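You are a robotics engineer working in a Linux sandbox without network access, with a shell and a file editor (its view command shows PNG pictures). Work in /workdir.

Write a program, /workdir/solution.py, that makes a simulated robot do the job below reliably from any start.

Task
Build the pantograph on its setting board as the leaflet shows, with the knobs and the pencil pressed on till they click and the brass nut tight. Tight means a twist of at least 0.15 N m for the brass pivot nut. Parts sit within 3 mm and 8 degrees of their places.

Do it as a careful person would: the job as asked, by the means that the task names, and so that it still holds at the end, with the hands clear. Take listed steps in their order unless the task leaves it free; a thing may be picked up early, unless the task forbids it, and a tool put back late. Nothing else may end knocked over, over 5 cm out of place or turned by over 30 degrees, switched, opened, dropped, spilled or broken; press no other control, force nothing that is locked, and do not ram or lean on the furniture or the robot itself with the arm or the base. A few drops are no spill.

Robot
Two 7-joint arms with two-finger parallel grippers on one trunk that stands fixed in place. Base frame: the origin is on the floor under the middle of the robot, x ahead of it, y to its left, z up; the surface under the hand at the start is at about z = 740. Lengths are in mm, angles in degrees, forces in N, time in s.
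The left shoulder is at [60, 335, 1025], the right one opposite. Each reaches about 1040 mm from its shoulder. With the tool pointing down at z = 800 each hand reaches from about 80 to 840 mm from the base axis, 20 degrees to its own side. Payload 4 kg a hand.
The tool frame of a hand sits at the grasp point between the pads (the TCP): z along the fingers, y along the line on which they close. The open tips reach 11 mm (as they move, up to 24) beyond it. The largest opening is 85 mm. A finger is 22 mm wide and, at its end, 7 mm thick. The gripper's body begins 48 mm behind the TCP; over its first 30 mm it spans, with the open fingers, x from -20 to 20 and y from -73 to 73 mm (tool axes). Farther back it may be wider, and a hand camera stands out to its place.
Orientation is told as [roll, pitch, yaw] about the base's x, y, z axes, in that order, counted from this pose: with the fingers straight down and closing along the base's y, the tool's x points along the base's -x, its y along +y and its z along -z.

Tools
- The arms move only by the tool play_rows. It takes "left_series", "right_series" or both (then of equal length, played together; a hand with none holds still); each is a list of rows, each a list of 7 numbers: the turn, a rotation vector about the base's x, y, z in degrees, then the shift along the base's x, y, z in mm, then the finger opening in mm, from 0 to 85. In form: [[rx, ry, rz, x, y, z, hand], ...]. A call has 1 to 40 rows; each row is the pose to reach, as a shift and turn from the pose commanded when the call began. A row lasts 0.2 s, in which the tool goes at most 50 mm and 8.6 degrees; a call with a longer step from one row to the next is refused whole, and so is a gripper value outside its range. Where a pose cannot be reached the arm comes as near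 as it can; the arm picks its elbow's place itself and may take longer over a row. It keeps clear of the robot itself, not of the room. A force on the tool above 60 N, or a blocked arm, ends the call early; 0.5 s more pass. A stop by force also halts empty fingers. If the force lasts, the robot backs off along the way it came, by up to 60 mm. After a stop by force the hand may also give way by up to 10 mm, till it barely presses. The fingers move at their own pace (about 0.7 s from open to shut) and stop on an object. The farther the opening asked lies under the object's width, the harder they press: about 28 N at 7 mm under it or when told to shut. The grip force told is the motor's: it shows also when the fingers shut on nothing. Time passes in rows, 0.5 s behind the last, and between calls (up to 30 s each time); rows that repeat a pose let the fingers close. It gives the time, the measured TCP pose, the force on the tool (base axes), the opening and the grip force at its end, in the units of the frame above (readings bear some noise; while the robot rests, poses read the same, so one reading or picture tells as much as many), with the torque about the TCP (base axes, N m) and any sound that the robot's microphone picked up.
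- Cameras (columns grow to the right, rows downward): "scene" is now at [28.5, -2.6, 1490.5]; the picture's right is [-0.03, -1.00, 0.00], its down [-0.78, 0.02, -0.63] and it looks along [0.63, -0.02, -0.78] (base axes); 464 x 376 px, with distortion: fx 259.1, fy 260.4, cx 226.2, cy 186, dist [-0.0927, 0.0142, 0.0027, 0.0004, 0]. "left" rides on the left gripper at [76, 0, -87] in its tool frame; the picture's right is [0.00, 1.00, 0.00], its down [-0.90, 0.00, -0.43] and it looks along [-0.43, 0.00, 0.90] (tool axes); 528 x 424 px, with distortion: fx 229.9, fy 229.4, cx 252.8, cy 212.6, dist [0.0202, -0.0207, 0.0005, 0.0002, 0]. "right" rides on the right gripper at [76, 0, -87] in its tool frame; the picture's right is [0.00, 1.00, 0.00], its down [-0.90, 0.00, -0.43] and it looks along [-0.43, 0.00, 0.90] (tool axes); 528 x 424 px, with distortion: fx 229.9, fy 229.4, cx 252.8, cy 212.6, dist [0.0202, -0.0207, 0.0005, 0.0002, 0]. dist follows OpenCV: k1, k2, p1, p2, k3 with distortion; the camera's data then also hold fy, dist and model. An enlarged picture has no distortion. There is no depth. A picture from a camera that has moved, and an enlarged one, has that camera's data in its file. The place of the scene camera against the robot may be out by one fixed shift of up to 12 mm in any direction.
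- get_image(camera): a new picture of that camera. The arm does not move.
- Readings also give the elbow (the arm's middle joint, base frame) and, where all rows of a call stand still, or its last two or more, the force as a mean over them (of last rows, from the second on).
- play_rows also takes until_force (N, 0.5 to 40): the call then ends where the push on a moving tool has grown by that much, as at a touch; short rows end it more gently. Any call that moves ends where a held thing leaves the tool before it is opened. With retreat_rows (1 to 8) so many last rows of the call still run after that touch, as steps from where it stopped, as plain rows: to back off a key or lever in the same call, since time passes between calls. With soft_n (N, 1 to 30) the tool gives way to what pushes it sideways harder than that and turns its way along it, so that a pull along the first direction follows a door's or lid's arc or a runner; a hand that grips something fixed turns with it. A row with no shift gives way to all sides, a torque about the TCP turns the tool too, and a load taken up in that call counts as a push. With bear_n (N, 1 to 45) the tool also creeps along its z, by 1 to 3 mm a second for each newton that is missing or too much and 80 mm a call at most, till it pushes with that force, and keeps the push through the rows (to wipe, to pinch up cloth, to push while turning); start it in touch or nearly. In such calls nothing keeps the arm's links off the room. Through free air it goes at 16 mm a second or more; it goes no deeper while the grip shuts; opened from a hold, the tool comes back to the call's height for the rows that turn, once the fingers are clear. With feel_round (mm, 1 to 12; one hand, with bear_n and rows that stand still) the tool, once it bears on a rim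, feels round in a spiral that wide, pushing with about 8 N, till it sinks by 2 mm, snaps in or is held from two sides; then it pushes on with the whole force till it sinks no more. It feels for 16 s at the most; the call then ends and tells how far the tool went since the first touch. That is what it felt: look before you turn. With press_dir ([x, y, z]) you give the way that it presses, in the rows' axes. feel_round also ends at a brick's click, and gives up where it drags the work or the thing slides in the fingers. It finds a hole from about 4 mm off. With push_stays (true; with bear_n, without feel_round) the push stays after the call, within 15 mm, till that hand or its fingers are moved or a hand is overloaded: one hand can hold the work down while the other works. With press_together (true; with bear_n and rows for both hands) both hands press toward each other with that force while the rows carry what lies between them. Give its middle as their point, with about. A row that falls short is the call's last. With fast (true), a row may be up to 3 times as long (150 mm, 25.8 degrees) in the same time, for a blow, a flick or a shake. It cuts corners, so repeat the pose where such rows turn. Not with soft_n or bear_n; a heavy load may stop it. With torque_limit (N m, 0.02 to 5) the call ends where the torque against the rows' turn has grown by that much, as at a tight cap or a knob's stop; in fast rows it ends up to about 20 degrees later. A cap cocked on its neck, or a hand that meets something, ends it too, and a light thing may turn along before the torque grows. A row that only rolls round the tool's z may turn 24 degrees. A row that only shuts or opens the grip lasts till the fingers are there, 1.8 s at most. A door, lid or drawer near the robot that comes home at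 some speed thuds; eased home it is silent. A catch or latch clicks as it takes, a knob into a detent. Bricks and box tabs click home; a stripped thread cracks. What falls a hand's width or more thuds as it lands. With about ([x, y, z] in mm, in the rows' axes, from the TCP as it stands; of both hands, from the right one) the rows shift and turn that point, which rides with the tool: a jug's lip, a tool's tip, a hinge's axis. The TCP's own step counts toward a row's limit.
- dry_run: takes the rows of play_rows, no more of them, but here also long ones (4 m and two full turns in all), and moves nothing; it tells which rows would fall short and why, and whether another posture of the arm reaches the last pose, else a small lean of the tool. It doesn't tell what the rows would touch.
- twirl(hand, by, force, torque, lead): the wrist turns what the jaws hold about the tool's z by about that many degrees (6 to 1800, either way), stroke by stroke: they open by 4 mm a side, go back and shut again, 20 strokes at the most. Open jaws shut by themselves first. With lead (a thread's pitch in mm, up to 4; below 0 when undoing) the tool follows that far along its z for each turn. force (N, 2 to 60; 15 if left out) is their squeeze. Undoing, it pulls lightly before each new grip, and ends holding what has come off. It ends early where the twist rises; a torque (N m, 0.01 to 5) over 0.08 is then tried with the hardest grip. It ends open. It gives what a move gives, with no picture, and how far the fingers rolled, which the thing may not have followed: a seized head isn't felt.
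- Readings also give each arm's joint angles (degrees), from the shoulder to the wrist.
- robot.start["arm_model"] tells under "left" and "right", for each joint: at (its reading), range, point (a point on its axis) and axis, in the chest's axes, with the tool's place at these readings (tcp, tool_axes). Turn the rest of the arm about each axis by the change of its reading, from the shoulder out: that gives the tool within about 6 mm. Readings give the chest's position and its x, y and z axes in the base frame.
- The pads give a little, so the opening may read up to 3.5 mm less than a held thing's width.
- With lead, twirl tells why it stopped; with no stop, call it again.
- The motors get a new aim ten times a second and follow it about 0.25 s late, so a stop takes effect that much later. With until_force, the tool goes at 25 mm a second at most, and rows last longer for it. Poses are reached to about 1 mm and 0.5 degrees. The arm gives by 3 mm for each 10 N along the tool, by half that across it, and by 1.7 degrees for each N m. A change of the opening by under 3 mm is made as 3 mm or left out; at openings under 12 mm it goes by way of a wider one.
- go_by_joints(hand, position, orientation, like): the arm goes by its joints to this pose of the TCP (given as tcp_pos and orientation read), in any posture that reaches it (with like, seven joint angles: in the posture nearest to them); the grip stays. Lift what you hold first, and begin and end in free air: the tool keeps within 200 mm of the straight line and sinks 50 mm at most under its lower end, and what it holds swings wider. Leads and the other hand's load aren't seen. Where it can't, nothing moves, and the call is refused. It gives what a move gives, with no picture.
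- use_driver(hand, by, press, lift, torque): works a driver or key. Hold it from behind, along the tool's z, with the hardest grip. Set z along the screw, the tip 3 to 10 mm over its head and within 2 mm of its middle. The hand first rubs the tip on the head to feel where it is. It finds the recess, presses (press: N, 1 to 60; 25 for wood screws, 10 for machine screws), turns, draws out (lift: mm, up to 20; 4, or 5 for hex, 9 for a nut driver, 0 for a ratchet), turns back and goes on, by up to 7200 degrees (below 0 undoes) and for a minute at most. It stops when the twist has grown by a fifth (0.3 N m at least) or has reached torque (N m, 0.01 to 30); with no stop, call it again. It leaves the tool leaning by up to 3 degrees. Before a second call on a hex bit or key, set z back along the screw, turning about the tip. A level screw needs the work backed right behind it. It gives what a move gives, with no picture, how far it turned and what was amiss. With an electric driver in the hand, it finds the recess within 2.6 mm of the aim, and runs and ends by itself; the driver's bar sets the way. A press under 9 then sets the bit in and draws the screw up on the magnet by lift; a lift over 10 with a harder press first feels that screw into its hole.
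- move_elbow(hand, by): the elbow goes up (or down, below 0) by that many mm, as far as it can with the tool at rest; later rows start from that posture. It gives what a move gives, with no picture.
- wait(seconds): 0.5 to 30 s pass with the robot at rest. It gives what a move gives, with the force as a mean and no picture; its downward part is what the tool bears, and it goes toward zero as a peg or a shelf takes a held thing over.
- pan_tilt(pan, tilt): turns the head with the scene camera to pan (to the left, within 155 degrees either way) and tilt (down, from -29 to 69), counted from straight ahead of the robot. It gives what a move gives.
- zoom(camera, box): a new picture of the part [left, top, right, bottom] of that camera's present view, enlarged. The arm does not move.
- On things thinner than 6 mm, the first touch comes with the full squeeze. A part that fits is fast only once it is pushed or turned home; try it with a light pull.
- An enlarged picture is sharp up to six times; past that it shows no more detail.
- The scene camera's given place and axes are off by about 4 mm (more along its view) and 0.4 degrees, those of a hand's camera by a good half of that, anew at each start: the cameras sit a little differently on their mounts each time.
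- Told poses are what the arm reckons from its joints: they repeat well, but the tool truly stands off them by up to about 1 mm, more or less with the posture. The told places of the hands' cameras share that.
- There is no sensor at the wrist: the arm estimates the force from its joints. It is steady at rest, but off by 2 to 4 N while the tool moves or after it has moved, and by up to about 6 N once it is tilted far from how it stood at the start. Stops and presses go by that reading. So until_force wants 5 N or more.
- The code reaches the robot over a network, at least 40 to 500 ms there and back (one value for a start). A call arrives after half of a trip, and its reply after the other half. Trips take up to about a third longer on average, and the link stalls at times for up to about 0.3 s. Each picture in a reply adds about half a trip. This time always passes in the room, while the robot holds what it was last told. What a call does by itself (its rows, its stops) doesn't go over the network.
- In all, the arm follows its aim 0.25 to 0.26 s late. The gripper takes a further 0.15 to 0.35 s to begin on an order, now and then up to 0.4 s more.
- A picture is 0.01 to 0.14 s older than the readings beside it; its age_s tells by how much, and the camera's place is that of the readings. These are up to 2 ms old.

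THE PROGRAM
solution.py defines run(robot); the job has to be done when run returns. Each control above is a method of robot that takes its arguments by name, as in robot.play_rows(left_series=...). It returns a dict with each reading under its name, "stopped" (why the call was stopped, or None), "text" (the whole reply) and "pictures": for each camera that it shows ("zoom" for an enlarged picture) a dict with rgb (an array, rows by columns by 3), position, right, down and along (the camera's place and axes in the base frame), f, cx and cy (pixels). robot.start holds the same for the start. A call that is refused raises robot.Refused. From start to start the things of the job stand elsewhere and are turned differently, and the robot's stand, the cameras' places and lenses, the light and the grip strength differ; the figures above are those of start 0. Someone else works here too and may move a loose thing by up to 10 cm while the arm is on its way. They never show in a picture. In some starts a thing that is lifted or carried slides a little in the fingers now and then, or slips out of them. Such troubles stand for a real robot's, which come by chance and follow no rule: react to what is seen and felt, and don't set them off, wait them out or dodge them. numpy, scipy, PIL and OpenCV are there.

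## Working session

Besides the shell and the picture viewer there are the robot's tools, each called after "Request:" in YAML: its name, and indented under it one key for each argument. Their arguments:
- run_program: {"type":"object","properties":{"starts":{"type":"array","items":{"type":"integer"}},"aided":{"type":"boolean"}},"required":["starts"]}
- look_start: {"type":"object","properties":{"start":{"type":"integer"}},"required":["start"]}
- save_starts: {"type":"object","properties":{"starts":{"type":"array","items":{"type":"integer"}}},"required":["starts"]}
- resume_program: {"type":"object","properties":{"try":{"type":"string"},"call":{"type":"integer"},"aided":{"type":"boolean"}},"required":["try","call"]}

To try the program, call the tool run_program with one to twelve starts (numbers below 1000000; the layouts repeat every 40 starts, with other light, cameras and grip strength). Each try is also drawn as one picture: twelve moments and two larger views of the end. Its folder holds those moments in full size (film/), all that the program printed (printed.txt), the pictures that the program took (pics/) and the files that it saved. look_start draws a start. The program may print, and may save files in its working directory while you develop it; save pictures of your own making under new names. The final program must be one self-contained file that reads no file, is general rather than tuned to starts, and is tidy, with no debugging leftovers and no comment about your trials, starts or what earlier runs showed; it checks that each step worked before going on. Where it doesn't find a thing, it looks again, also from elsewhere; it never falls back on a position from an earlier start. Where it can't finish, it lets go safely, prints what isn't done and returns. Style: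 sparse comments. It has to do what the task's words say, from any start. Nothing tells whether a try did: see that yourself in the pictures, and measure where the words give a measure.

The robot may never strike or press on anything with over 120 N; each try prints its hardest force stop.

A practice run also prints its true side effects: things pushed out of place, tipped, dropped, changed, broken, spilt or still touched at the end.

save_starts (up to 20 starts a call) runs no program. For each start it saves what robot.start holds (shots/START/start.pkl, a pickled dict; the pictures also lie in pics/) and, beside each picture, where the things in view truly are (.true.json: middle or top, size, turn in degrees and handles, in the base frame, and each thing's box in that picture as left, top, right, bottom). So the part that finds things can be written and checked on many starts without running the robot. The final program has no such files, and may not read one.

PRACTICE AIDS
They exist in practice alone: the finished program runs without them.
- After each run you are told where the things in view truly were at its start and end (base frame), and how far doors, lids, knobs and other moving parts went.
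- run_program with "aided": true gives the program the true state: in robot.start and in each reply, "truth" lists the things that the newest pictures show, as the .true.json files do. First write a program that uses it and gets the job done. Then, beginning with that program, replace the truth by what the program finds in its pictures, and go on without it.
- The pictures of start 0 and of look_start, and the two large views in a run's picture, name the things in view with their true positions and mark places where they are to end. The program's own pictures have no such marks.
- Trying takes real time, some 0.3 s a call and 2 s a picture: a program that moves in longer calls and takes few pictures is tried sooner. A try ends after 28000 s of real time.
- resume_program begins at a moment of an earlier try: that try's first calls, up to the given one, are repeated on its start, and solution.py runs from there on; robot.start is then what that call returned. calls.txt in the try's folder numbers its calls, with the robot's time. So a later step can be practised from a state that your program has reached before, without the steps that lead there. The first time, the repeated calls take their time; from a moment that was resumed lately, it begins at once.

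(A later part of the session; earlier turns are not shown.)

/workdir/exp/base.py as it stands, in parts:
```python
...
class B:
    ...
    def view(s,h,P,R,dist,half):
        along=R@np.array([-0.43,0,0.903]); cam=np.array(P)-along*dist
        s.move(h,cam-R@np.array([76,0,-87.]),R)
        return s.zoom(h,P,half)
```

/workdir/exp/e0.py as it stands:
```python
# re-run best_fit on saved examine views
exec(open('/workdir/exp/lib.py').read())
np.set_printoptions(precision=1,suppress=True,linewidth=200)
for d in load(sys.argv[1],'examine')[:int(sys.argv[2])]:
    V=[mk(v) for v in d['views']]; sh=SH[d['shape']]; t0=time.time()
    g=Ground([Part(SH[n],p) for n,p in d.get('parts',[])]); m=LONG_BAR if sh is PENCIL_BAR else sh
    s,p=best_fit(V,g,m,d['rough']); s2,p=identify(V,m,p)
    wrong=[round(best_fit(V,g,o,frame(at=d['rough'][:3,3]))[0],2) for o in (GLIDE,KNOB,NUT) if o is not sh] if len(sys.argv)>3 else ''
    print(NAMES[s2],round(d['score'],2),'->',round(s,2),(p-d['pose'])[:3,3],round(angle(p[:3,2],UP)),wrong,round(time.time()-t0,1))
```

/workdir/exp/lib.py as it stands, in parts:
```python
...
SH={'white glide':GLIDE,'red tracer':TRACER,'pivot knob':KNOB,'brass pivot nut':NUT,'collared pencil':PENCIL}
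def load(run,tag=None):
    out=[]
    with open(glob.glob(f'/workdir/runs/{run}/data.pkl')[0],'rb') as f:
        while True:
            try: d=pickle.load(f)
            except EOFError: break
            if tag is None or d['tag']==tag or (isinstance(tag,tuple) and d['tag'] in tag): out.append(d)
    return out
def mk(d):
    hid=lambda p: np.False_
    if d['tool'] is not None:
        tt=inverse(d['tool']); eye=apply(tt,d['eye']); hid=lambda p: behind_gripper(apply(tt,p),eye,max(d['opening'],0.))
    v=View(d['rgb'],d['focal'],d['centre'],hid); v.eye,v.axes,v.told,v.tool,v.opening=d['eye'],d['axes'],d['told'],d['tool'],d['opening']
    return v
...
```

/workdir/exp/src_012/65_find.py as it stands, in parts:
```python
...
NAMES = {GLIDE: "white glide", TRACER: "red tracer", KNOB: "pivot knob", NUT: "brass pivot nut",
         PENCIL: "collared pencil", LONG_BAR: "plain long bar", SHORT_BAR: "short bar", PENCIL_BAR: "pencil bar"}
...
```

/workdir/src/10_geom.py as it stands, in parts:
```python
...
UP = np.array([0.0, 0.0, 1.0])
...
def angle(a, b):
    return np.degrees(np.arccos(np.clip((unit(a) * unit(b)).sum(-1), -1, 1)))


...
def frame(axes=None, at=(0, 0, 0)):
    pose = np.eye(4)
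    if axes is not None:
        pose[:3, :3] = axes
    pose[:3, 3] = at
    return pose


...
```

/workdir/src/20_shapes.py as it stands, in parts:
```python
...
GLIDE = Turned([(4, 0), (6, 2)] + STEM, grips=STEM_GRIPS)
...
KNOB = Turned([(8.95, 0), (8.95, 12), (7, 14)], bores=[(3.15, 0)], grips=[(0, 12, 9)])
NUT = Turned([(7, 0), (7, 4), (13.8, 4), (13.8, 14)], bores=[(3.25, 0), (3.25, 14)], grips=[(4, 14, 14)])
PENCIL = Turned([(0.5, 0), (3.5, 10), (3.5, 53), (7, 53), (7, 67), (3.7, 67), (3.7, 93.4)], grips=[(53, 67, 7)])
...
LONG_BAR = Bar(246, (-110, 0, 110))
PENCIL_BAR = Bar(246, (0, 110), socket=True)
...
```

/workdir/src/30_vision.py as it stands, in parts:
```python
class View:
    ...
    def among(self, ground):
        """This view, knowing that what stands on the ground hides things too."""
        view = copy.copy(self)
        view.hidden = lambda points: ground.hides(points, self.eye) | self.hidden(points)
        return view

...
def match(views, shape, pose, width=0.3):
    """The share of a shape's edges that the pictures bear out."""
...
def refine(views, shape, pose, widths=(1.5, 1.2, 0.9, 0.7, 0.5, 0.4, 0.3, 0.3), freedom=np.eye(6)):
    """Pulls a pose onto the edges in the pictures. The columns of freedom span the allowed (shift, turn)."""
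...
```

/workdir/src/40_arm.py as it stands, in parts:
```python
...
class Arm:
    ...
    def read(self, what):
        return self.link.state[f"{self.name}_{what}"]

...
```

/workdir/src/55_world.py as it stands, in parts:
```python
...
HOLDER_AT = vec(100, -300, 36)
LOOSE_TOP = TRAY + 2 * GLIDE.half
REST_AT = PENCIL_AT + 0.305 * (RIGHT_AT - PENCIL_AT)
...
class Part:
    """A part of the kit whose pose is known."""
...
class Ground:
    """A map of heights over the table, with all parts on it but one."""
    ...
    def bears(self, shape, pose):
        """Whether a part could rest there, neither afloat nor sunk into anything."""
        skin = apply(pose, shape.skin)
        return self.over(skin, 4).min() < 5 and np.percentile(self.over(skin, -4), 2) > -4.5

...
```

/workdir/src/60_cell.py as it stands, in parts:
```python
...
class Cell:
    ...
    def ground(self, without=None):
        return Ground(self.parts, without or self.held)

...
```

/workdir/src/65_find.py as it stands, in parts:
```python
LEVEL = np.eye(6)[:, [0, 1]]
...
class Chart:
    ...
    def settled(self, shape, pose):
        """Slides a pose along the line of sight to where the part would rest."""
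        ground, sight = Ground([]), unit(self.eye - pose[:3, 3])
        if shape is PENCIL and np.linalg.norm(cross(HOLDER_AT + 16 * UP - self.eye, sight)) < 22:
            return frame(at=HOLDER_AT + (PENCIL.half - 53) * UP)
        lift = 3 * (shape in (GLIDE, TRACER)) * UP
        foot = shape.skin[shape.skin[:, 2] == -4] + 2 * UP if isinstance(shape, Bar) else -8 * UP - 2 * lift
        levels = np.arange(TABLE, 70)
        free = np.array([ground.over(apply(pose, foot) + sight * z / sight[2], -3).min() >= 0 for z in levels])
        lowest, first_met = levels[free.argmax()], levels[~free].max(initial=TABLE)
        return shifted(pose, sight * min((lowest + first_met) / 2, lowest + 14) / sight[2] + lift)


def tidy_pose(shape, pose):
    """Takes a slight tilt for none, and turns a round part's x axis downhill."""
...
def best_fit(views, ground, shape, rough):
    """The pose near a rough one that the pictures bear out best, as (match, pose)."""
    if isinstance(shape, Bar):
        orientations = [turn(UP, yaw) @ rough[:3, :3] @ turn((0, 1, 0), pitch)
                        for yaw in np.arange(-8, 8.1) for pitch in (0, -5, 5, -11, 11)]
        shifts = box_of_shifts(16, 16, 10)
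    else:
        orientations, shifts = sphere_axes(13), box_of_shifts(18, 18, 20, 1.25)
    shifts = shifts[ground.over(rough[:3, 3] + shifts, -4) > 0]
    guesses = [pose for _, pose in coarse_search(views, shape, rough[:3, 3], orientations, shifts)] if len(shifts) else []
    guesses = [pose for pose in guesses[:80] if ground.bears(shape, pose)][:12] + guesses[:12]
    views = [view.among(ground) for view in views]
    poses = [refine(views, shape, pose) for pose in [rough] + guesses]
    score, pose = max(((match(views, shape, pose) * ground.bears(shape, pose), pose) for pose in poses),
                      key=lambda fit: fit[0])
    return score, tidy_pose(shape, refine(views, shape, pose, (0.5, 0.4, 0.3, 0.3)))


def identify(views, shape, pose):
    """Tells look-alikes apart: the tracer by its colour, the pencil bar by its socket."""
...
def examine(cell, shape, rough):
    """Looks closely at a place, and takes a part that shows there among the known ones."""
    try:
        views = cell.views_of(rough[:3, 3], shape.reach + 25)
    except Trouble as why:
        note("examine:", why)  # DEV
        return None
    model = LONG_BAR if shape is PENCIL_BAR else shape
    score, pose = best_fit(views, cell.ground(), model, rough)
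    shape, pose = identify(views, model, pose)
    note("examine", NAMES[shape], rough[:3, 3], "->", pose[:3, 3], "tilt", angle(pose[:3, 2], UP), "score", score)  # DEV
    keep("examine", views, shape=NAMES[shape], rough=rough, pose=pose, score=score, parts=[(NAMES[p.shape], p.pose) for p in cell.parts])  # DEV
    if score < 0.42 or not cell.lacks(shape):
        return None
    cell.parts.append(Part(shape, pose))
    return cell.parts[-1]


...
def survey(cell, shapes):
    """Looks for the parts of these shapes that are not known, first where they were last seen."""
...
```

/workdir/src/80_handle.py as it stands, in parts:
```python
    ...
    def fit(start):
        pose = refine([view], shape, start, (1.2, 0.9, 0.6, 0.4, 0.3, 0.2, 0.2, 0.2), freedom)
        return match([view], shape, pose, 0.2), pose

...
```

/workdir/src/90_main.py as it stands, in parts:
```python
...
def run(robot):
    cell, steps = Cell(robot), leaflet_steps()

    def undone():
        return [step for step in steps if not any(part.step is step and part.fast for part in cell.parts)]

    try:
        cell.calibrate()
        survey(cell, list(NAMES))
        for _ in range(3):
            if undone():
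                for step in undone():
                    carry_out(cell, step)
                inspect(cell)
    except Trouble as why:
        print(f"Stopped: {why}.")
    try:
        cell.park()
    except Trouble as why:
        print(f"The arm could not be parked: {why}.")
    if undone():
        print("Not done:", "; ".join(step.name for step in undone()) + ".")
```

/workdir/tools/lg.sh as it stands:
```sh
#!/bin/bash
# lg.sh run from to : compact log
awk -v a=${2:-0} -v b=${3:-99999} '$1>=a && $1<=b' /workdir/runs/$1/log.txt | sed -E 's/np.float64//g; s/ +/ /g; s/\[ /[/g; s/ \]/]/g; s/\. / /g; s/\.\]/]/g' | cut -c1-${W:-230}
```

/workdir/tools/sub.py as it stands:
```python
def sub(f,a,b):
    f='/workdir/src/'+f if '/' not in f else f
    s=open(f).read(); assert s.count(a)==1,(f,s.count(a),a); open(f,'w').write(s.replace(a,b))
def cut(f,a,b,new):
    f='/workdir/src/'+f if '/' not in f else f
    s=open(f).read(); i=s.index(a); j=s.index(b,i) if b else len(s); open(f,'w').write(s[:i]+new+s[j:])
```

View /workdir/view/a.png

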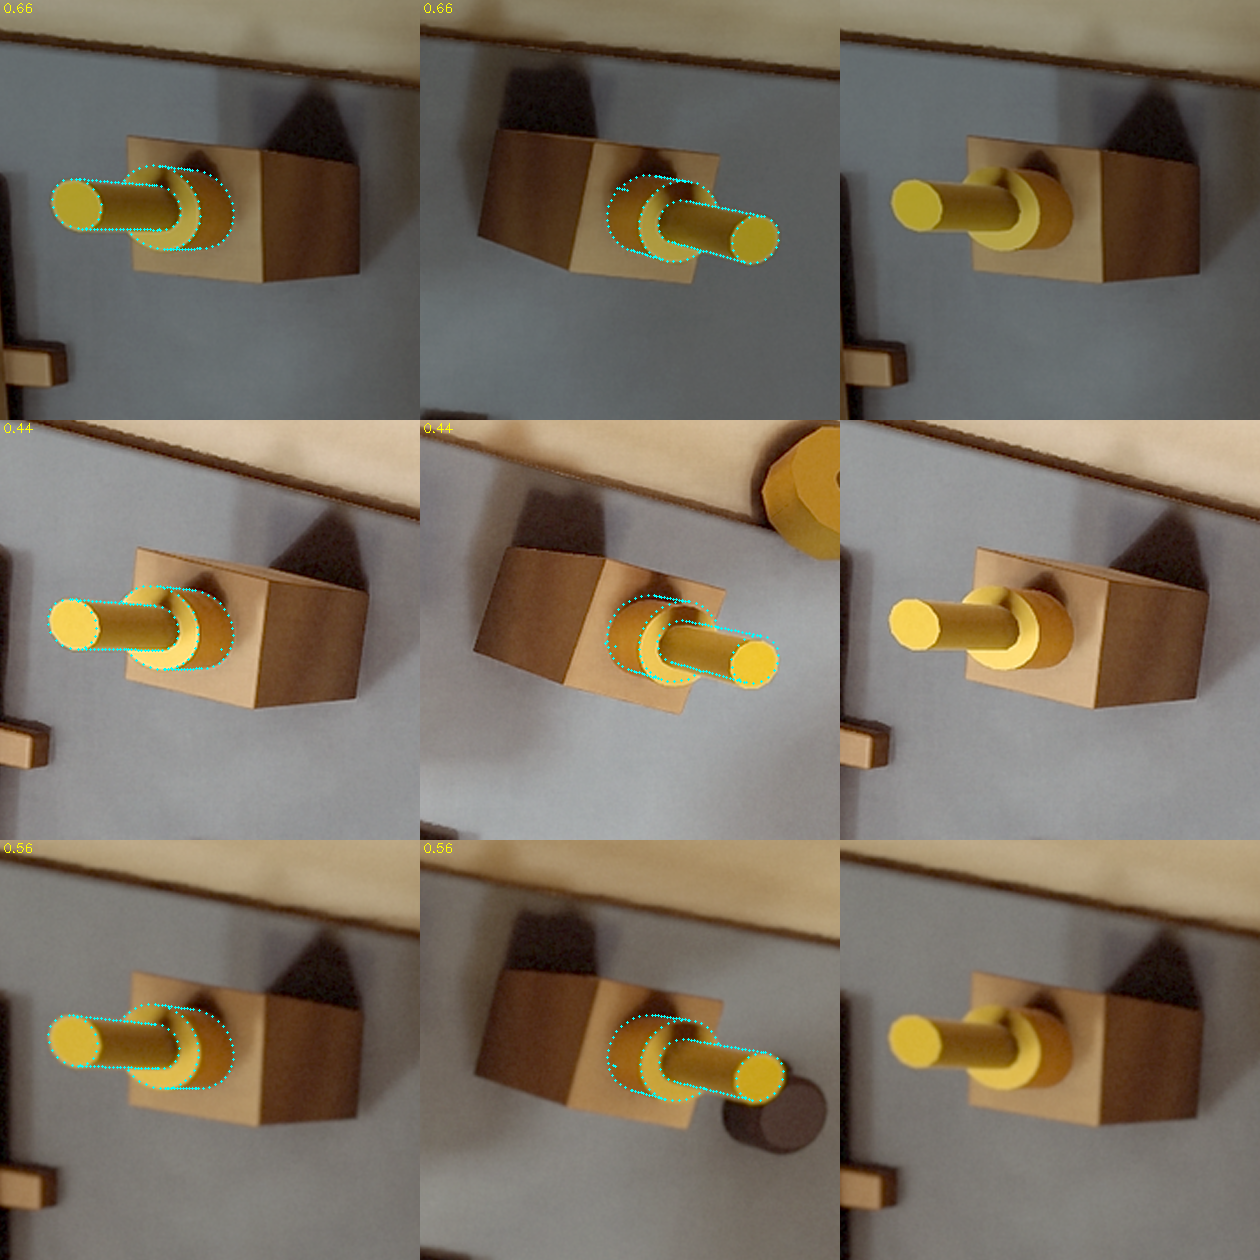

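```bash
cd /workdir && python3 - <<'E'
exec(open('tools/sub.py').read())
sub('src/65_find.py','''    score, pose = max(((match(views, shape, pose) * ground.bears(shape, pose), pose) for pose in poses),
                      key=lambda fit: fit[0])
    return score, tidy_pose(shape, refine(views, shape, pose, (0.5, 0.4, 0.3, 0.3)))
''','''    pose = max(poses, key=lambda pose: match(views, shape, pose, 0.4) * ground.bears(shape, pose))
    pose = refine(views, shape, pose, (0.5, 0.4, 0.3, 0.3))
    # The views may disagree by a millimetre, so each is judged after a small shift of its own.
    scores = [match([view], shape, refine([view], shape, pose, (0.5, 0.4, 0.3), LEVEL)) for view in views]
    return np.mean(scores) * ground.bears(shape, pose), tidy_pose(shape, pose)
''')
E
(python3 exp/e0.py 012_start1 11 w > /tmp/a.txt &  python3 exp/e0.py 012_start2 11 w > /tmp/b.txt; wait); cat /tmp/a.txt /tmp/b.txt
```

```text
white glide 0.61 -> 0.62 [ 0. -0. -0.] 90 [np.float64(0.46), np.float64(0.22)] 3.5
white glide 0.7 -> 0.74 [-0.  0.  0.] 0 [np.float64(0.4), np.float64(0.36)] 3.5
short bar 0.74 -> 0.84 [ 0. -0.  0.] 0 [np.float64(0.2), np.float64(0.24), np.float64(0.18)] 4.3
red tracer 0.69 -> 0.79 [0. 0. 0.] 0 [np.float64(0.76), np.float64(0.28), np.float64(0.25)] 4.6
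  sockets [0.1 0.1]
plain long bar 0.64 -> 0.65 [0. 0. 0.] 0 [np.float64(0.18), np.float64(0.36), np.float64(0.36)] 5.2
white glide 0.74 -> 0.77 [-0. -0. -0.] 0 [np.float64(0.3), np.float64(0.3)] 3.7
  sockets [0.7 0.1]
pencil bar 0.68 -> 0.62 [-0. -0. -0.] 0 [np.float64(0.22), np.float64(0.36), np.float64(0.24)] 5.1
short bar 0.84 -> 0.87 [-0.  0. -0.] 0 [np.float64(0.18), np.float64(0.32), np.float64(0.32)] 4.4
pencil 0.32 -> 0.62 [  0.8   4.  -16.3] 0 [np.float64(0.2), np.float64(0.29), np.float64(0.49)] 5.0
knob 0.72 -> 0.88 [ 0.  0. -0.] 0 [np.float64(0.2), np.float64(0.34)] 3.4
brass nut 0.62 -> 0.78 [-0.  0. -0.] 31 [np.float64(0.22), np.float64(0.29)] 3.5
white glide 0.66 -> 0.68 [-0. -0. -0.] 90 [np.float64(0.38), np.float64(0.22)] 3.8
white glide 0.64 -> 0.73 [-0. -0. -0.] 0 [np.float64(0.28), np.float64(0.27)] 3.7
white glide 0.73 -> 0.75 [-0.  0.  0.] 0 [np.float64(0.29), np.float64(0.27)] 3.5
short bar 0.82 -> 0.84 [-0. -0. -0.] 0 [np.float64(0.21), np.float64(0.3), np.float64(0.2)] 4.7
  sockets [0.1 0.1]
plain long bar 0.68 -> 0.69 [ 0.  0. -0.] 0 [np.float64(0.19), np.float64(0.23), np.float64(0.33)] 5.2
red tracer 0.55 -> 0.76 [-0.  0.  0.] 0 [np.float64(0.74), np.float64(0.0), np.float64(0.31)] 4.7
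knob 0.83 -> 0.83 [ 0. -0.  0.] 0 [np.float64(0.21), np.float64(0.34)] 3.4
  sockets [0.6 0.1]
pencil bar 0.56 -> 0.45 [-0.1  0.  -0.1] 0 [np.float64(0.22), np.float64(0.24), np.float64(0.24)] 4.9
knob 0.83 -> 0.84 [-0.  0. -0.] 0 [np.float64(0.24), np.float64(0.3)] 3.5
short bar 0.75 -> 0.76 [-0.  0. -0.] 0 [np.float64(0.21), np.float64(0.23), np.float64(0.24)] 4.5
pencil 0.39 -> 0.58 [ 0.1 -0.2  0. ] 0 [np.float64(0.23), np.float64(0.46), np.float64(0.29)] 4.9
```

```bash
cd /workdir && python3 - <<'E'
exec(open('tools/sub.py').read())
sub('src/65_find.py','''    pose = refine(views, shape, pose, (0.5, 0.4, 0.3, 0.3))
    # The views may disagree by a millimetre, so each is judged after a small shift of its own.
    scores = [match([view], shape, refine([view], shape, pose, (0.5, 0.4, 0.3), LEVEL)) for view in views]
    return np.mean(scores) * ground.bears(shape, pose), tidy_pose(shape, pose)
''','''    return tidy_pose(shape, refine(views, shape, pose, (0.5, 0.4, 0.3, 0.3)))


def agreement(views, shape, pose):
    """The mean match, where each view may shift the pose a little, since views disagree by up to a millimetre."""
    return np.mean([match([view], shape, refine([view], shape, pose, (0.5, 0.4, 0.3), LEVEL)) for view in views])
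''')
sub('src/65_find.py','''    """The pose near a rough one that the pictures bear out best, as (match, pose)."""''','''    """The pose near a rough one that the pictures bear out best."""''')
sub('src/65_find.py','''    model = LONG_BAR if shape is PENCIL_BAR else shape
    score, pose = best_fit(views, cell.ground(), model, rough)
    shape, pose = identify(views, model, pose)
''','''    model, ground = LONG_BAR if shape is PENCIL_BAR else shape, cell.ground()
    shape, pose = identify(views, model, best_fit(views, ground, model, rough))
    score = agreement([view.among(ground) for view in views], shape, pose) * ground.bears(shape, pose)
''')
sub('src/65_find.py','score < 0.42 or','score < 0.48 or')
sub('src/65_find.py','''            return frame(at=HOLDER_AT + (PENCIL.half - 53) * UP)''','''            return IN_HOLDER''')
sub('src/55_world.py','''LOOSE_TOP =''','''IN_HOLDER = frame(at=HOLDER_AT + (PENCIL.half - 53) * UP)
LOOSE_TOP =''')
sub('src/90_main.py','''        survey(cell, list(NAMES))
''','''        examine(cell, PENCIL, IN_HOLDER)
        survey(cell, list(NAMES))
''')
E
cat > exp/e0.py <<'E'
# re-run best_fit on saved examine views
exec(open('/workdir/exp/lib.py').read())
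np.set_printoptions(precision=1,suppress=True,linewidth=200)
def fit(V,g,m,r):
    s2,p=identify(V,m,best_fit(V,g,m,r)); return s2,p,float(agreement([v.among(g) for v in V],s2,p)*g.bears(s2,p))
D=load(sys.argv[1],'examine')
D=D[:int(sys.argv[2])] if ',' not in sys.argv[2] else [d for d in D if any(t and abs(d['time']-float(t))<0.3 for t in sys.argv[2].split(','))]
for d in D:
    V=[mk(v) for v in d['views']]; sh=SH[d['shape']]; t0=time.time()
    g=Ground([Part(SH[n],p) for n,p in d.get('parts',[])]); m=LONG_BAR if sh is PENCIL_BAR else sh
    s2,p,s=fit(V,g,m,d['rough'])
    wrong=[round(fit(V,g,o,frame(at=d['rough'][:3,3]))[2],2) for o in (GLIDE,KNOB,NUT) if o is not sh] if len(sys.argv)>3 else ''
    print(NAMES[s2],round(d['score'],2),'->',round(s,2),(p-d['pose'])[:3,3],round(angle(p[:3,2],UP)),wrong,round(time.time()-t0,1))
E
python3 exp/e0.py 012_start2 11; tools/build.sh dev; python3 tools/names.py | head -20
```

```text
white glide 0.66 -> 0.68 [-0. -0. -0.] 90  1.4
white glide 0.64 -> 0.73 [-0. -0. -0.] 0  1.3
white glide 0.73 -> 0.75 [-0.  0.  0.] 0  1.3
short bar 0.82 -> 0.83 [-0. -0. -0.] 0  0.9
  sockets [0.1 0.1]
plain long bar 0.68 -> 0.68 [ 0.  0. -0.] 0  1.3
red tracer 0.55 -> 0.77 [-0.  0.  0.] 0  1.5
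knob 0.83 -> 0.83 [ 0. -0.  0.] 0  1.1
  sockets [0.6 0.1]
pencil bar 0.56 -> 0.56 [-0.1  0.  -0.1] 0  1.3
knob 0.83 -> 0.84 [-0.  0. -0.] 0  1.0
short bar 0.75 -> 0.76 [-0.  0. -0.] 0  0.9
pencil 0.39 -> 0.56 [ 0.1 -0.2  0. ] 0  1.4
1802 solution.py
unused local __init__ flank
unused local outline eye
unused local box_points spacing
unused local lambda points
unused local play axes
unused local rest_joints self
unused local find_board count
unused local fixed_boxes side
unused local settled ground
unused local settled foot
unused local agreement shape
unused local agreement pose
unused local identify flange
unused local charts span
unused local tool_prices w
unused local outline_points points
unused local press tip
unused local choose seats
undefined []
unused ['_']
```

Request:
run_program:
  starts: [1,3,7,8]

```text
start 1: the program ran to its end; ended at 871 s after 388 calls; force stops 0; side effects: none; picture: runs/017_start1/film.png
truly, at the start (base frame, mm): white glide middle [832.0, 422.0, 751.0], turned -89.0 degrees; white glide middle [488.0, 155.0, 776.0], turned -86.0 degrees; red tracer middle [520.0, 320.0, 776.0], turned 180.0 degrees; white glide middle [710.0, 415.0, 781.0], turned -90.0 degrees; plain long bar middle [620.0, 265.0, 764.0], turned -180.0 degrees; short bar middle [620.0, 330.0, 764.0], turned -180.0 degrees; pencil bar middle [620.0, -185.0, 770.0], turned -180.0 degrees; short bar middle [620.0, -250.0, 764.0], turned -180.0 degrees; pivot knob middle [507.0, -300.0, 759.0], turned 38.0 degrees; pivot knob middle [726.0, -376.0, 759.0], turned -43.0 degrees; pivot knob middle [647.0, -373.0, 759.0], turned 120.0 degrees; pivot knob middle [765.0, -364.0, 759.0], turned -152.0 degrees; brass pivot nut middle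 [785.0, -316.0, 750.0], turned 117.0 degrees; collared pencil middle [745.0, -260.0, 801.0], turned -90.0 degrees; pantograph parts board middle [620.0, 40.0, 774.0], turned -90.0 degrees; setting board middle [645.0, 40.0, 776.0], turned -90.0 degrees
truly, at the end (base frame, mm): white glide middle [660.0, -29.0, 783.0], turned -138.0 degrees; white glide middle [660.0, 111.0, 783.0], turned -86.0 degrees; red tracer middle [576.0, 41.0, 783.0], turned 149.0 degrees; white glide middle [746.0, 41.0, 783.0], turned -124.0 degrees; plain long bar middle [660.0, 110.0, 788.0], turned 141.0 degrees; short bar middle [619.0, 6.0, 788.0], turned 140.0 degrees; pencil bar middle [661.0, -29.0, 802.0], turned -141.0 degrees; short bar middle [618.0, 76.0, 796.0], turned -141.0 degrees; pivot knob middle [576.0, 41.0, 807.0], turned 68.0 degrees; pivot knob middle [660.0, 111.0, 807.0], turned -14.0 degrees; pivot knob middle [660.0, -29.0, 807.0], turned 149.0 degrees; pivot knob middle [746.0, 41.0, 807.0], turned -157.0 degrees; brass pivot nut middle [575.0, 180.0, 799.0], turned 171.0 degrees; collared pencil middle [576.0, -99.0, 806.0], turned -91.0 degrees

start 3: the program ran to its end; ended at 794 s after 391 calls; force stops 0; side effects: none; picture: runs/017_start3/film.png
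truly, at the start (base frame, mm): white glide middle [457.0, 498.0, 776.0], turned -72.0 degrees; white glide middle [460.0, 396.0, 776.0], turned -32.0 degrees; red tracer middle [421.0, 230.0, 776.0], turned -128.0 degrees; white glide middle [581.0, 547.0, 751.0], turned 1.0 degrees; plain long bar middle [570.0, 315.0, 764.0], turned -180.0 degrees; short bar middle [570.0, 380.0, 764.0], turned -180.0 degrees; pencil bar middle [570.0, -135.0, 770.0], turned -180.0 degrees; short bar middle [570.0, -200.0, 764.0], turned -180.0 degrees; pivot knob middle [403.0, -241.0, 747.0], turned -73.0 degrees; pivot knob middle [697.0, -296.0, 759.0], turned -23.0 degrees; pivot knob middle [587.0, -315.0, 759.0], turned -43.0 degrees; pivot knob middle [653.0, -369.0, 747.0], turned -30.0 degrees; brass pivot nut middle [419.0, 4.0, 759.0], turned 96.0 degrees; collared pencil middle [695.0, -210.0, 801.0], turned -90.0 degrees; setting board middle [595.0, 90.0, 776.0], turned -90.0 degrees; pantograph parts board middle [570.0, 90.0, 774.0], turned -90.0 degrees
truly, at the end (base frame, mm): white glide middle [610.0, 161.0, 783.0], turned -127.0 degrees; white glide middle [696.0, 91.0, 783.0], turned -76.0 degrees; red tracer middle [526.0, 91.0, 783.0], turned -127.0 degrees; white glide middle [611.0, 21.0, 783.0], turned -123.0 degrees; plain long bar middle [610.0, 161.0, 788.0], turned 141.0 degrees; short bar middle [569.0, 56.0, 788.0], turned 141.0 degrees; pencil bar middle [611.0, 22.0, 802.0], turned -141.0 degrees; short bar middle [568.0, 126.0, 796.0], turned -141.0 degrees; pivot knob middle [610.0, 161.0, 807.0], turned -104.0 degrees; pivot knob middle [611.0, 21.0, 807.0], turned 52.0 degrees; pivot knob middle [696.0, 91.0, 807.0], turned 63.0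 degrees; pivot knob middle [526.0, 91.0, 807.0], turned 5.0 degrees; brass pivot nut middle [526.0, 230.0, 799.0], turned 98.0 degrees; collared pencil middle [526.0, -48.0, 806.0], turned -57.0 degrees

start 7: the program ran to its end; ended at 884 s after 422 calls; force stops 0; side effects: none; picture: runs/017_start7/film.png
truly, at the start (base frame, mm): white glide middle [861.0, 353.0, 751.0], turned 88.0 degrees; white glide middle [468.0, 231.0, 776.0], turned 121.0 degrees; red tracer middle [542.0, 353.0, 776.0], turned -86.0 degrees; white glide middle [533.0, 274.0, 776.0], turned 145.0 degrees; plain long bar middle [620.0, 165.0, 764.0], turned -180.0 degrees; short bar middle [620.0, 230.0, 764.0], turned -180.0 degrees; pencil bar middle [620.0, -285.0, 770.0], turned -180.0 degrees; short bar middle [620.0, -350.0, 764.0], turned -180.0 degrees; pivot knob middle [640.0, -498.0, 749.0], turned -166.0 degrees; pivot knob middle [514.0, -405.0, 759.0], turned 2.0 degrees; pivot knob middle [484.0, -461.0, 759.0], turned -57.0 degrees; pivot knob middle [787.0, -491.0, 747.0], turned -22.0 degrees; brass pivot nut middle [452.0, -340.0, 753.0], turned -88.0 degrees; collared pencil middle [745.0, -360.0, 801.0], turned -90.0 degrees; setting board middle [645.0, -60.0, 776.0], turned -90.0 degrees; pantograph parts board middle [620.0, -60.0, 774.0], turned -90.0 degrees
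truly, at the end (base frame, mm): white glide middle [661.0, -129.0, 783.0], turned -50.0 degrees; white glide middle [746.0, -59.0, 783.0], turned 98.0 degrees; red tracer middle [576.0, -59.0, 783.0], turned -56.0 degrees; white glide middle [661.0, 11.0, 783.0], turned 10.0 degrees; plain long bar middle [660.0, 10.0, 788.0], turned 141.0 degrees; short bar middle [619.0, -24.0, 796.0], turned -141.0 degrees; pencil bar middle [661.0, -129.0, 802.0], turned -140.0 degrees; short bar middle [619.0, -94.0, 788.0], turned 140.0 degrees; pivot knob middle [576.0, -59.0, 807.0], turned -134.0 degrees; pivot knob middle [661.0, -129.0, 807.0], turned 31.0 degrees; pivot knob middle [746.0, -59.0, 807.0], turned 23.0 degrees; brass pivot nut middle [576.0, 80.0, 799.0], turned -96.0 degrees; collared pencil middle [576.0, -199.0, 806.0], turned -46.0 degrees

start 8: the program ran to its end; ended at 987 s after 386 calls; force stops 0; side effects: none; picture: runs/017_start8/film.png
truly, at the start (base frame, mm): white glide middle [672.0, 354.0, 776.0], turned 142.0 degrees; white glide middle [502.0, 81.0, 764.0], turned -96.0 degrees; red tracer middle [554.0, 260.0, 776.0], turned -81.0 degrees; white glide middle [738.0, 372.0, 764.0], turned -57.0 degrees; plain long bar middle [670.0, 165.0, 764.0], turned -180.0 degrees; short bar middle [670.0, 230.0, 764.0], turned -180.0 degrees; pencil bar middle [670.0, -285.0, 770.0], turned -180.0 degrees; short bar middle [670.0, -350.0, 764.0], turned -180.0 degrees; pivot knob middle [788.0, -457.0, 759.0], turned -21.0 degrees; pivot knob middle [554.0, -477.0, 759.0], turned 132.0 degrees; pivot knob middle [576.0, -394.0, 759.0], turned 117.0 degrees; pivot knob middle [476.0, -451.0, 747.0], turned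 13.0 degrees; brass pivot nut middle [535.0, -194.0, 759.0], turned 71.0 degrees; collared pencil middle [795.0, -360.0, 801.0], turned -90.0 degrees; pantograph parts board middle [670.0, -60.0, 774.0], turned -90.0 degrees; setting board middle [695.0, -60.0, 776.0], turned -90.0 degrees
truly, at the end (base frame, mm): white glide middle [711.0, -129.0, 783.0], turned 158.0 degrees; white glide middle [796.0, -59.0, 783.0], turned -147.0 degrees; red tracer middle [626.0, -59.0, 783.0], turned 146.0 degrees; white glide middle [711.0, 11.0, 783.0], turned -86.0 degrees; plain long bar middle [711.0, 11.0, 788.0], turned 141.0 degrees; short bar middle [668.0, -24.0, 796.0], turned -141.0 degrees; pencil bar middle [711.0, -129.0, 802.0], turned -140.0 degrees; short bar middle [668.0, -94.0, 788.0], turned 140.0 degrees; pivot knob middle [711.0, -129.0, 807.0], turned -22.0 degrees; pivot knob middle [796.0, -59.0, 807.0], turned 99.0 degrees; brass pivot nut middle [625.0, 81.0, 799.0], turned 57.0 degrees; collared pencil middle [626.0, -199.0, 806.0], turned -75.0 degrees
```

```bash
cd /workdir && for s in 1 3 7 8; do echo "--- $s"; cat runs/017_start$s/printed.txt; tools/lg.sh 017_start$s | grep -E "TROUBLE|FAILED|SLID|inspect|recover|reset|rest:|felt round|revised" ; done
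```

```text
--- 1
 567.0 #325 reset [-13.4 58 -54.8 85.2 21.9 41.9 55.8]
 624.9 #346 reset [-11.7 52.4 -55.3 81.2 44.4 69.4 161.1]
 860.5 #383 inspect the pencil [0 0 0] 0.0
 865.5 #387 inspect the knob on the right pin [0.79 0.4 0] 0.68
 865.5 #387 inspect the knob on the tracer pin [0.65 0.55 0] 0.58
 865.5 #387 inspect the knob on the apex pin [1.17 0.31 0] 0.66
 865.5 #387 inspect the knob on the left pin [0.59 0.65 0] 0.61
 865.5 #387 inspect the brass nut [0.2 0.38 0] 0.68
--- 3
 343.9 #222 reset [5.9 62.7 -51.9 62.6 40.8 42.5 10.8]
 456.6 #289 reset [-62.2 83.8 -70.1 97.6 17.6 51.2 94]
 484.4 #307 reset [-60.4 59.6 -57.8 126.1 6.5 5.4 77.9]
 785.2 #386 inspect the pencil [0 0 0] 0.0
 788.9 #390 inspect the knob on the apex pin [1.39 0.24 0] 0.57
 788.9 #390 inspect the knob on the right pin [1.15 0.14 0] 0.6
 788.9 #390 inspect the knob on the left pin [0.67 0.38 0] 0.54
 788.9 #390 inspect the brass nut [0.84 0 0] 0.69
 788.9 #390 inspect the knob on the tracer pin [0.82 0.16 0] 0.52
--- 7
 239.9 #136 reset [-0.4 67.1 -54.2 51 33.9 77.9 83.9]
 493.7 #299 SLID [1.66 -0.3 -1.94] 1.21
 581.6 #359 reset [-12.4 59 -54.4 84.9 21.1 40.2 56.6]
 874.7 #417 inspect the pencil [0.7 1.15 0] 0.14
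 879.6 #421 inspect the knob on the left pin [0.85 0.5 0] 0.54
 879.6 #421 inspect the knob on the right pin [0.67 0.13 0] 0.57
 879.6 #421 inspect the knob on the apex pin [1.16 0.47 0] 0.53
 879.6 #421 inspect the knob on the tracer pin [0.79 0.64 0] 0.52
 879.6 #421 inspect the brass nut [0.63 0.14 0] 0.63
--- 8
 593.5 #286 reset [-59.7 86.4 -69 64.8 14.5 79.7 104.2]
 975.2 #381 inspect the pencil [0.66 0.67 0] 0.33
 981.9 #385 inspect the knob on the apex pin [1.11 1.15 0] 0.56
 981.9 #385 inspect the knob on the left pin [0.76 0.96 0] 0.54
 981.9 #385 inspect the knob on the right pin [0.98 0.81 0] 0.6
 981.9 #385 inspect the brass nut [0.5 0.4 0] 0.66
 981.9 #385 inspect the knob on the tracer pin [0.9 0.99 0] 0.55
```

View /workdir/runs/017_start8/film.png

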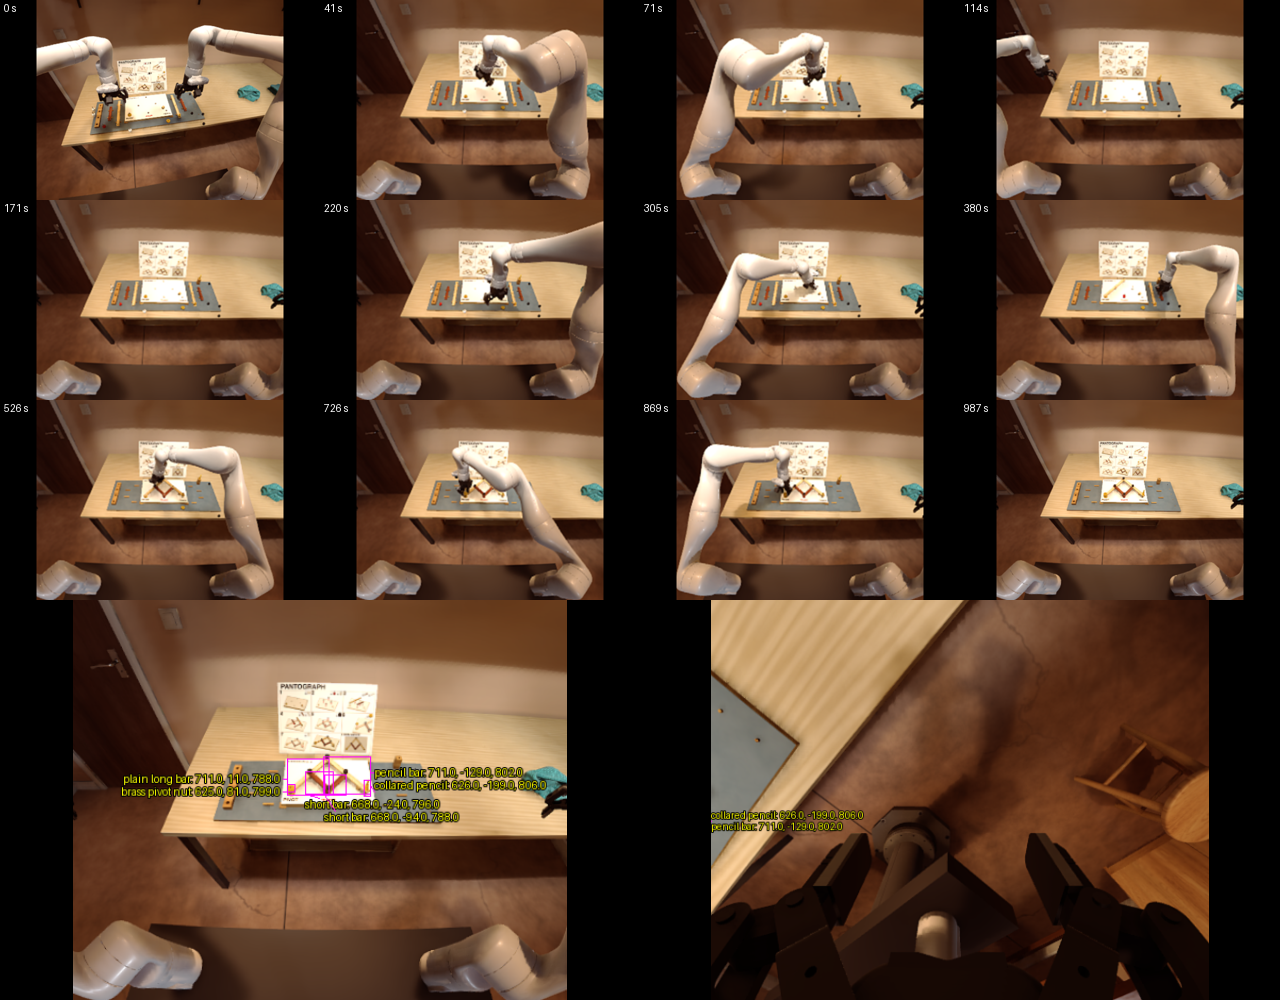

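```bash
cd /workdir && W=200 tools/lg.sh 017_start8 | grep -vE "closed|  mark|glance|twirled" | head -170
```

```text
 40.6 #16 cal right 25 [0.78 1.27 3.31 0.04 0.04 0.02 -16.98 4.32 -1.12 -1] [695.98 -58.32 773.12] 0.11
 40.6 #16 offset [0.09 1.06 0.24] [0.17 0.24 0.24] board [695.89 -59.38 772.88]
 70.8 #28 cal left 21 [0.42 0.07 1.08 -0.02 -0.14 0.12 -16.1 6.12 0.23 -0.98] [695.1 -60.12 771.77] 0.16
 70.8 #28 offset [-0.09 -0.02 0.87] [0.2 0.14 0.44] board [695.18 -60.11 770.9]
 70.8 #28 cal scene 5 [1.35 -5.79 4.21 0.36 0.23 -0.66 0 -0 -0 0] [695.09 -60.12 771.77] 0.02
 86.7 #34 examine pencil [100 -300 29.7] -> [100.24 -300.52 29.83] tilt 0.0 score 0.67
 92.5 #38 likely white glide 0.97 [-200 140] 0
 101.8 #42 examine white glide [-188.12 142.1 -15.5] -> [-193.52 140.96 -7.21] tilt 0.0 score 0.76
 101.8 #42 likely white glide 0.94 [-22 416] 0
 110.4 #46 examine white glide [-5.53 425.22 -15.5] -> [-23.38 413.84 4.63] tilt 0.0 score 0.71
 110.4 #46 likely white glide 0.92 [34 428] 0
 117.4 #50 examine white glide [51.91 437.53 -15.5] -> [42.57 431.97 -7.14] tilt 0.0 score 0.69
 117.4 #50 likely red tracer 1.05 [-142 320] 0
 125.0 #54 examine red tracer [-137.3 322.37 -3.5] -> [-141.64 320.01 4.68] tilt 0.0 score 0.76
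 125.0 #54 likely short bar 0.66 [-32 -286] 0
 138.1 #59 examine short bar [-26.3 -289.12 -6.5] -> [-24.98 -290.41 -8.29] tilt 0.0 score 0.81
 138.1 #59 likely short bar 0.61 [-32 288] 0
 151.2 #64 examine short bar [-26.3 290.08 -6.5] -> [-25.52 290.06 -7.73] tilt 0.0 score 0.82
 151.2 #64 likely plain long bar 0.97 [-32 -222] 0
 164.6 #69 sockets [0.7 0.1]
 164.6 #69 examine pencil bar [-26.3 -224.54 -6.5] -> [-24.53 -225.21 -8.46] tilt 0.0 score 0.65
 164.6 #69 likely plain long bar 0.94 [-32 224] 0
 178.3 #74 sockets [0.08 0.09]
 178.3 #74 examine plain long bar [-26.3 225.5 -6.5] -> [-25.39 225.13 -7.76] tilt 0.0 score 0.57
 178.3 #74 likely knob 0.91 [-132 -324] 0
 190.6 #79 examine knob [-122.79 -330.66 -12.5] -> [-118.68 -334.62 -12.99] tilt 0.0 score 0.81
 190.6 #79 likely knob 0.9 [-154 -404] 0
 197.7 #83 examine knob [-140.94 -415.92 -18.5] -> [-140.89 -417.77 -13.44] tilt 0.0 score 0.82
 197.7 #83 likely knob 0.84 [-234 -376] 0
 204.2 #87 examine knob [-219.43 -390.83 -24.5] -> [-218.89 -391.86 -25.62] tilt 180.0 score 0.78
 204.2 #87 likely knob 0.8 [74 -388] 0
 211.8 #91 examine knob [86.8 -395.78 -12.5] -> [92.71 -398.19 -12.76] tilt 0.0 score 0.78
 211.8 #91 likely brass nut 1.08 [-170 -130] 0
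 220.0 #95 examine brass nut [-161.45 -133.28 -12.5] -> [-159.95 -134.24 -13.22] tilt 0.0 score 0.77
 220.0 #95 == the white glide in the apex hole mount right price 8.19 part [-193.52 140.96 -7.21] 0.0 pick [0 15 -120] place [0 15 -165] to [99.7 0 11.1] 0.0 w 6.0 [19 19] [-4.91 -8.51 34.35]
 235.8 #102 in hand [-0.46 0.07 1.04] 0.39 score 0.67 0.61 width 6.0
 235.8 #102 mark [0.04 -0.18 0] 0.86
 242.1 #105 felt [0.17 -0.06 -0.2] [-1.1 -0.2 4] [0.02 -0.09 -0.2]
 246.8 #109 == the white glide in the left hole mount left price 5.93 part [42.57 431.97 -7.14] 0.0 pick [0 15 180] place [0 15 150] to [14.85 70 11.1] 0.0 w 6.0 [19 19] [-9.82 0 34.35]
 268.4 #117 in hand [-0.32 0.15 0.43] 0.05 score 0.59 0.54 width 6.0
 268.4 #117 mark [-0.5 -0.06 0] 0.88
 274.6 #120 felt [0.28 -0.07 -0.14] [-2.1 -0.5 7.6] [-0.33 0.01 -0.06]
 279.4 #124 == the white glide in the right hole mount left price 8.4 part [-23.38 413.84 4.63] 0.0 pick [0 30 120] place [0 30 135] to [14.85 -70 11.1] 0.0 w 22.0 [35 35] [-2.22 3.84 18.58]
 295.7 #131 in hand [-0.15 0.22 0.34] 0.23 score 0.78 0.78 width 22.0
 295.7 #131 mark [-0.25 -0.2 0] 0.82
 301.7 #134 felt [0.06 -0.33 -0.16] [-3.1 -1.5 3.6] [-0.08 0.04 0.27]
 306.2 #138 == the red tracer in the tracer hole mount left price 5.64 part [-141.64 320.01 4.68] 0.0 pick [0 -15 165] place [0 -15 30] to [-70 0 11.1] 0.0 w 6.0 [19 19] [5 -1.34 32.49]
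 323.6 #145 in hand [-0.74 -0.17 1.55] 2.33 score 0.67 0.67 width 6.0
 323.6 #145 mark [0.16 0.32 0] 0.94
 329.8 #148 felt [0.23 -0.66 -0.53] [-2.3 1.2 7.3] [0.33 -0.01 -0.09]
 334.2 #152 == the plain long bar mount left price 4.96 part [-25.39 225.13 -7.76] 0.0 pick [0 10 179.97] place [0 10 140.48] to [14.85 70 16] 0.0 w 20.0 [33 33] [-35.18 -0 18.04]
 350.3 #159 in hand [-0.79 -0.28 1.12] 0.54 score 0.64 0.65 width 20.0
 357.3 #162 felt [0.13 -0.18 -1.43] [-3 0.2 4.2] [-0.09 -0.37 -0.18]
 361.9 #166 == the lower short bar mount right price 3.49 part [-24.98 -290.41 -8.29] 0.0 pick [0 0 179.95] place [0 0 140.48] to [-27.57 -35 16] 0.0 w 20.0 [33 33] [0 0 16.82]
 383.5 #175 in hand [-0.83 0.31 -0.21] -0.55 score 0.72 0.46 width 20.0
 390.5 #178 felt [0.21 0.16 -0.37] [0.4 -0.4 3.7] [0.22 0.27 0.33]
 395.1 #182 == the upper short bar mount left price 6.19 part [-25.52 290.06 -7.73] 0.0 pick [0 0 179.97] place [0 0 -140.48] to [-27.57 35 24] 0.0 w 20.0 [33 33] [0 0 16.82]
 415.7 #191 in hand [-0.6 -0.03 1.44] -1.77 score 0.61 0.33 width 20.0
 422.1 #194 felt [-0.03 -0.29 -0.27] [-2.3 0.8 5.1] [-0.39 0.16 0.13]
 426.8 #198 == the pencil bar mount right price 5.24 part [-24.53 -225.21 -8.46] 0.0 pick [0 0 179.98] place [0 0 -140.48] to [14.85 -70 24] 0.0 w 20.0 [33 33] [-50 0 16.82]
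 446.5 #206 in hand [0.24 -0.19 -0.03] -0.31 score 0.7 0.7 width 20.0
 452.8 #209 felt [-0.12 0.04 -0.26] [0.5 0.8 2.3] [-0.13 0.16 0.16]
 457.2 #213 == the knob on the apex pin mount right price 9.52 part [-118.68 -334.62 -12.99] 0.0 pick [0 30 -135] place [0 30 -150] to [99.7 0 35] 0.0 w 18.0 [31 31] [-3.2 -3.2 22.83]
 471.5 #220 in hand [-0.26 0.38 0.79] -2.8 score 0.8 0.8 width 18.0
 471.5 #220 mark [0.1 0.09 0] 0.82
 477.2 #223 felt [0.42 -0.4 1.25] [0.3 -1.5 4.3] [-0.05 0.09 -0.3]
 489.6 #231 > play_rows stopped in row 5 (right hand): touch 
 492.2 #232 > play_rows {'heard': 'snap'}
 492.2 #232 pressed 15 [0 30 -150] [2 0.77 0.64] [-3.2 -2.3 15.2]
 493.8 #233 == the knob on the left pin mount right price 8.68 part [-140.89 -417.77 -13.44] 0.0 pick [0 15 -150] place [0 15 -150] to [14.85 70 35] 0.0 w 18.0 [31 31] [1.56 0.9 23.19]
 508.5 #240 in hand [-0.07 0.16 -0.74] 0.31 score 0.67 0.67 width 17.6
 508.5 #240 mark [0.04 -0.26 0] 0.63
 514.4 #243 felt [0.38 0.7 1.87] [0.6 0.5 2.4] [-0.03 -0.14 -0.03]
 526.5 #251 > play_rows stopped in row 5 (right hand): touch 
 529.1 #252 > play_rows {'heard': 'snap'}
 529.1 #252 pressed 15 [0 20 -150] [1.65 0.92 0.47] [-1.7 -1.1 13.3]
 530.6 #253 == the knob on the right pin mount right price 10.9 part [92.71 -398.19 -12.76] 0.0 pick [0 15 -150] place [0 15 -150] to [14.85 -70 35] 0.0 w 18.0 [31 31] [-5.47 -3.16 22.57]
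 546.2 #261 in hand [0.19 0.24 0.17] 0.67 score 0.62 0.62 width 18.0
 546.2 #261 mark [0.71 0.17 0] 0.76
 551.9 #264 felt [0.52 0.27 1.45] [-0.8 -1.2 4] [0.03 -0.06 -0.1]
 564.1 #272 > play_rows stopped in row 5 (right hand): touch 
 566.6 #273 > play_rows {'heard': 'snap'}
 566.6 #273 pressed 15 [0 10 -150] [0.84 0.66 -0.11] [-2.5 -2 12.5]
 568.4 #274 == the knob on the tracer pin move right price 20.73 part [-218.89 -391.86 -25.62] 180.0 pick [-0 -15 180] place [0 61 -90] to [-130 -330 -7.13] 104.0 w 18.0 [31 31] [-5.93 0 -23.12]
 584.5 #281 in hand [1 0.02 -0.85] -0.07 score 0.8 0.8 width 18.0
 588.9 #283 set down [-0.29 -0.32 -0.14] [1.6 1.6 1.6]
 593.5 #286 reset [-59.7 86.4 -69 64.8 14.5 79.7 104.2]
 605.6 #292 examine knob [-130.32 -330.29 -7.22] -> [-130.07 -333.97 -11.51] tilt 90.0 score 0.71
 605.6 #292 == the knob on the tracer pin move right price 10.85 part [-130.07 -333.97 -11.51] 90.0 pick [-0 -15 -89.86] place [0 47 -150] to [-130 -330 -6.63] 28.0 w 18.0 [31 31] [-20.67 0 4.54]
 622.7 #299 in hand [0.23 0.47 -1.51] 0.06 score 0.71 0.71 width 18.0
 627.0 #301 set down [0.05 -0.35 0.05] [1.1 -0.5 -0.2]
 638.9 #309 examine knob [-129.88 -330.36 -6.51] -> [-135.55 -332.6 -13.63] tilt 0.0 score 0.81
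 638.9 #309 == the knob on the tracer pin mount right price 5.63 part [-135.55 -332.6 -13.63] 0.0 pick [0 0 180] place [0 0 -150] to [-70 0 35] 0.0 w 18.0 [31 31] [0 0 21.9]
 652.2 #316 in hand [0.06 0.53 -0.76] 0.25 score 0.58 0.58 width 18.0
 652.2 #316 mark [0.78 0.56 0] 0.62
 658.1 #319 felt [-0.01 -0.16 1.73] [1.6 -1.5 3.8] [0.08 -0.13 -0]
 670.0 #327 > play_rows stopped in row 5 (right hand): touch 
 672.7 #328 > play_rows {'heard': 'snap'}
 672.7 #328 pressed 15 [0 0 -150] [0.21 0.69 -0.82] [-4 -3.4 16.2]
 674.3 #329 == the brass nut mount right price 6.08 part [-159.95 -134.24 -13.22] 0.0 pick [0 0 -150] place [0 0 -135] to [-70 140 27] 0.0 w 28.0 [41 41] [0 0 21.32]
 687.1 #336 in hand [-0.96 0.22 0.11] -0.32 score 0.69 0.69 width 26.8
 687.1 #336 mark [0.26 0.05 0] 0.58
 692.7 #339 felt [0.06 0.01 5.37] [-0.8 -0.1 4.2] [0.06 0.08 0.1]
 725.5 #340 > twirl {'fingers rolled': 360.0, 'strokes': 4}
 808.7 #349 > twirl {'fingers rolled': 900.0, 'strokes': 6}
 869.1 #350 > twirl {'fingers rolled': 720.0, 'strokes': 5}
 905.0 #351 > twirl the twist at the wrist rose to the torque asked for {'fingers rolled': 193.0, 'strokes': 4}
 917.8 #352 > twirl the twist at the wrist rose to the torque asked for {'fingers rolled': 1.0, 'strokes': 2}
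 920.6 #355 == the pencil mount right price 5.56 part [100.24 -300.52 29.83] 0.0 pick [0 15 180] place [0 15 -165] to [-70 -140 33.7] 0.0 w 14.0 [27 27] [-5.96 0 35.53]
 944.5 #364 in hand [-0.41 0.19 -0.02] -2.07 score 0.53 0.54 width 14.0
 944.5 #364 mark [1.22 -0.59 0] 0.25
 953.1 #367 felt [0.58 0.35 1.25] [1.4 -1 4.5] [-0.06 -0.15 -0.23]
 965.9 #375 > play_rows stopped in row 5 (right hand): touch 
 968.6 #376 > play_rows {'heard': 'snap'}
 968.6 #376 pressed 15 [0 0 -165] [0.7 0.29 -1.52] [-2.7 -2.4 14.7]
 975.2 #381 inspect the pencil [0.66 0.67 0] 0.33
 981.9 #385 examine pencil [-70 -140 33.7] -> [-68.85 -139.79 33.4] tilt 0.0 score 0.6
 981.9 #385 inspect the knob on the apex pin [1.11 1.15 0] 0.56
 981.9 #385 inspect the knob on the left pin [0.76 0.96 0] 0.54
 981.9 #385 inspect the knob on the right pin [0.98 0.81 0] 0.6
 981.9 #385 inspect the brass nut [0.5 0.4 0] 0.66
 981.9 #385 inspect the knob on the tracer pin [0.9 0.99 0] 0.55
```

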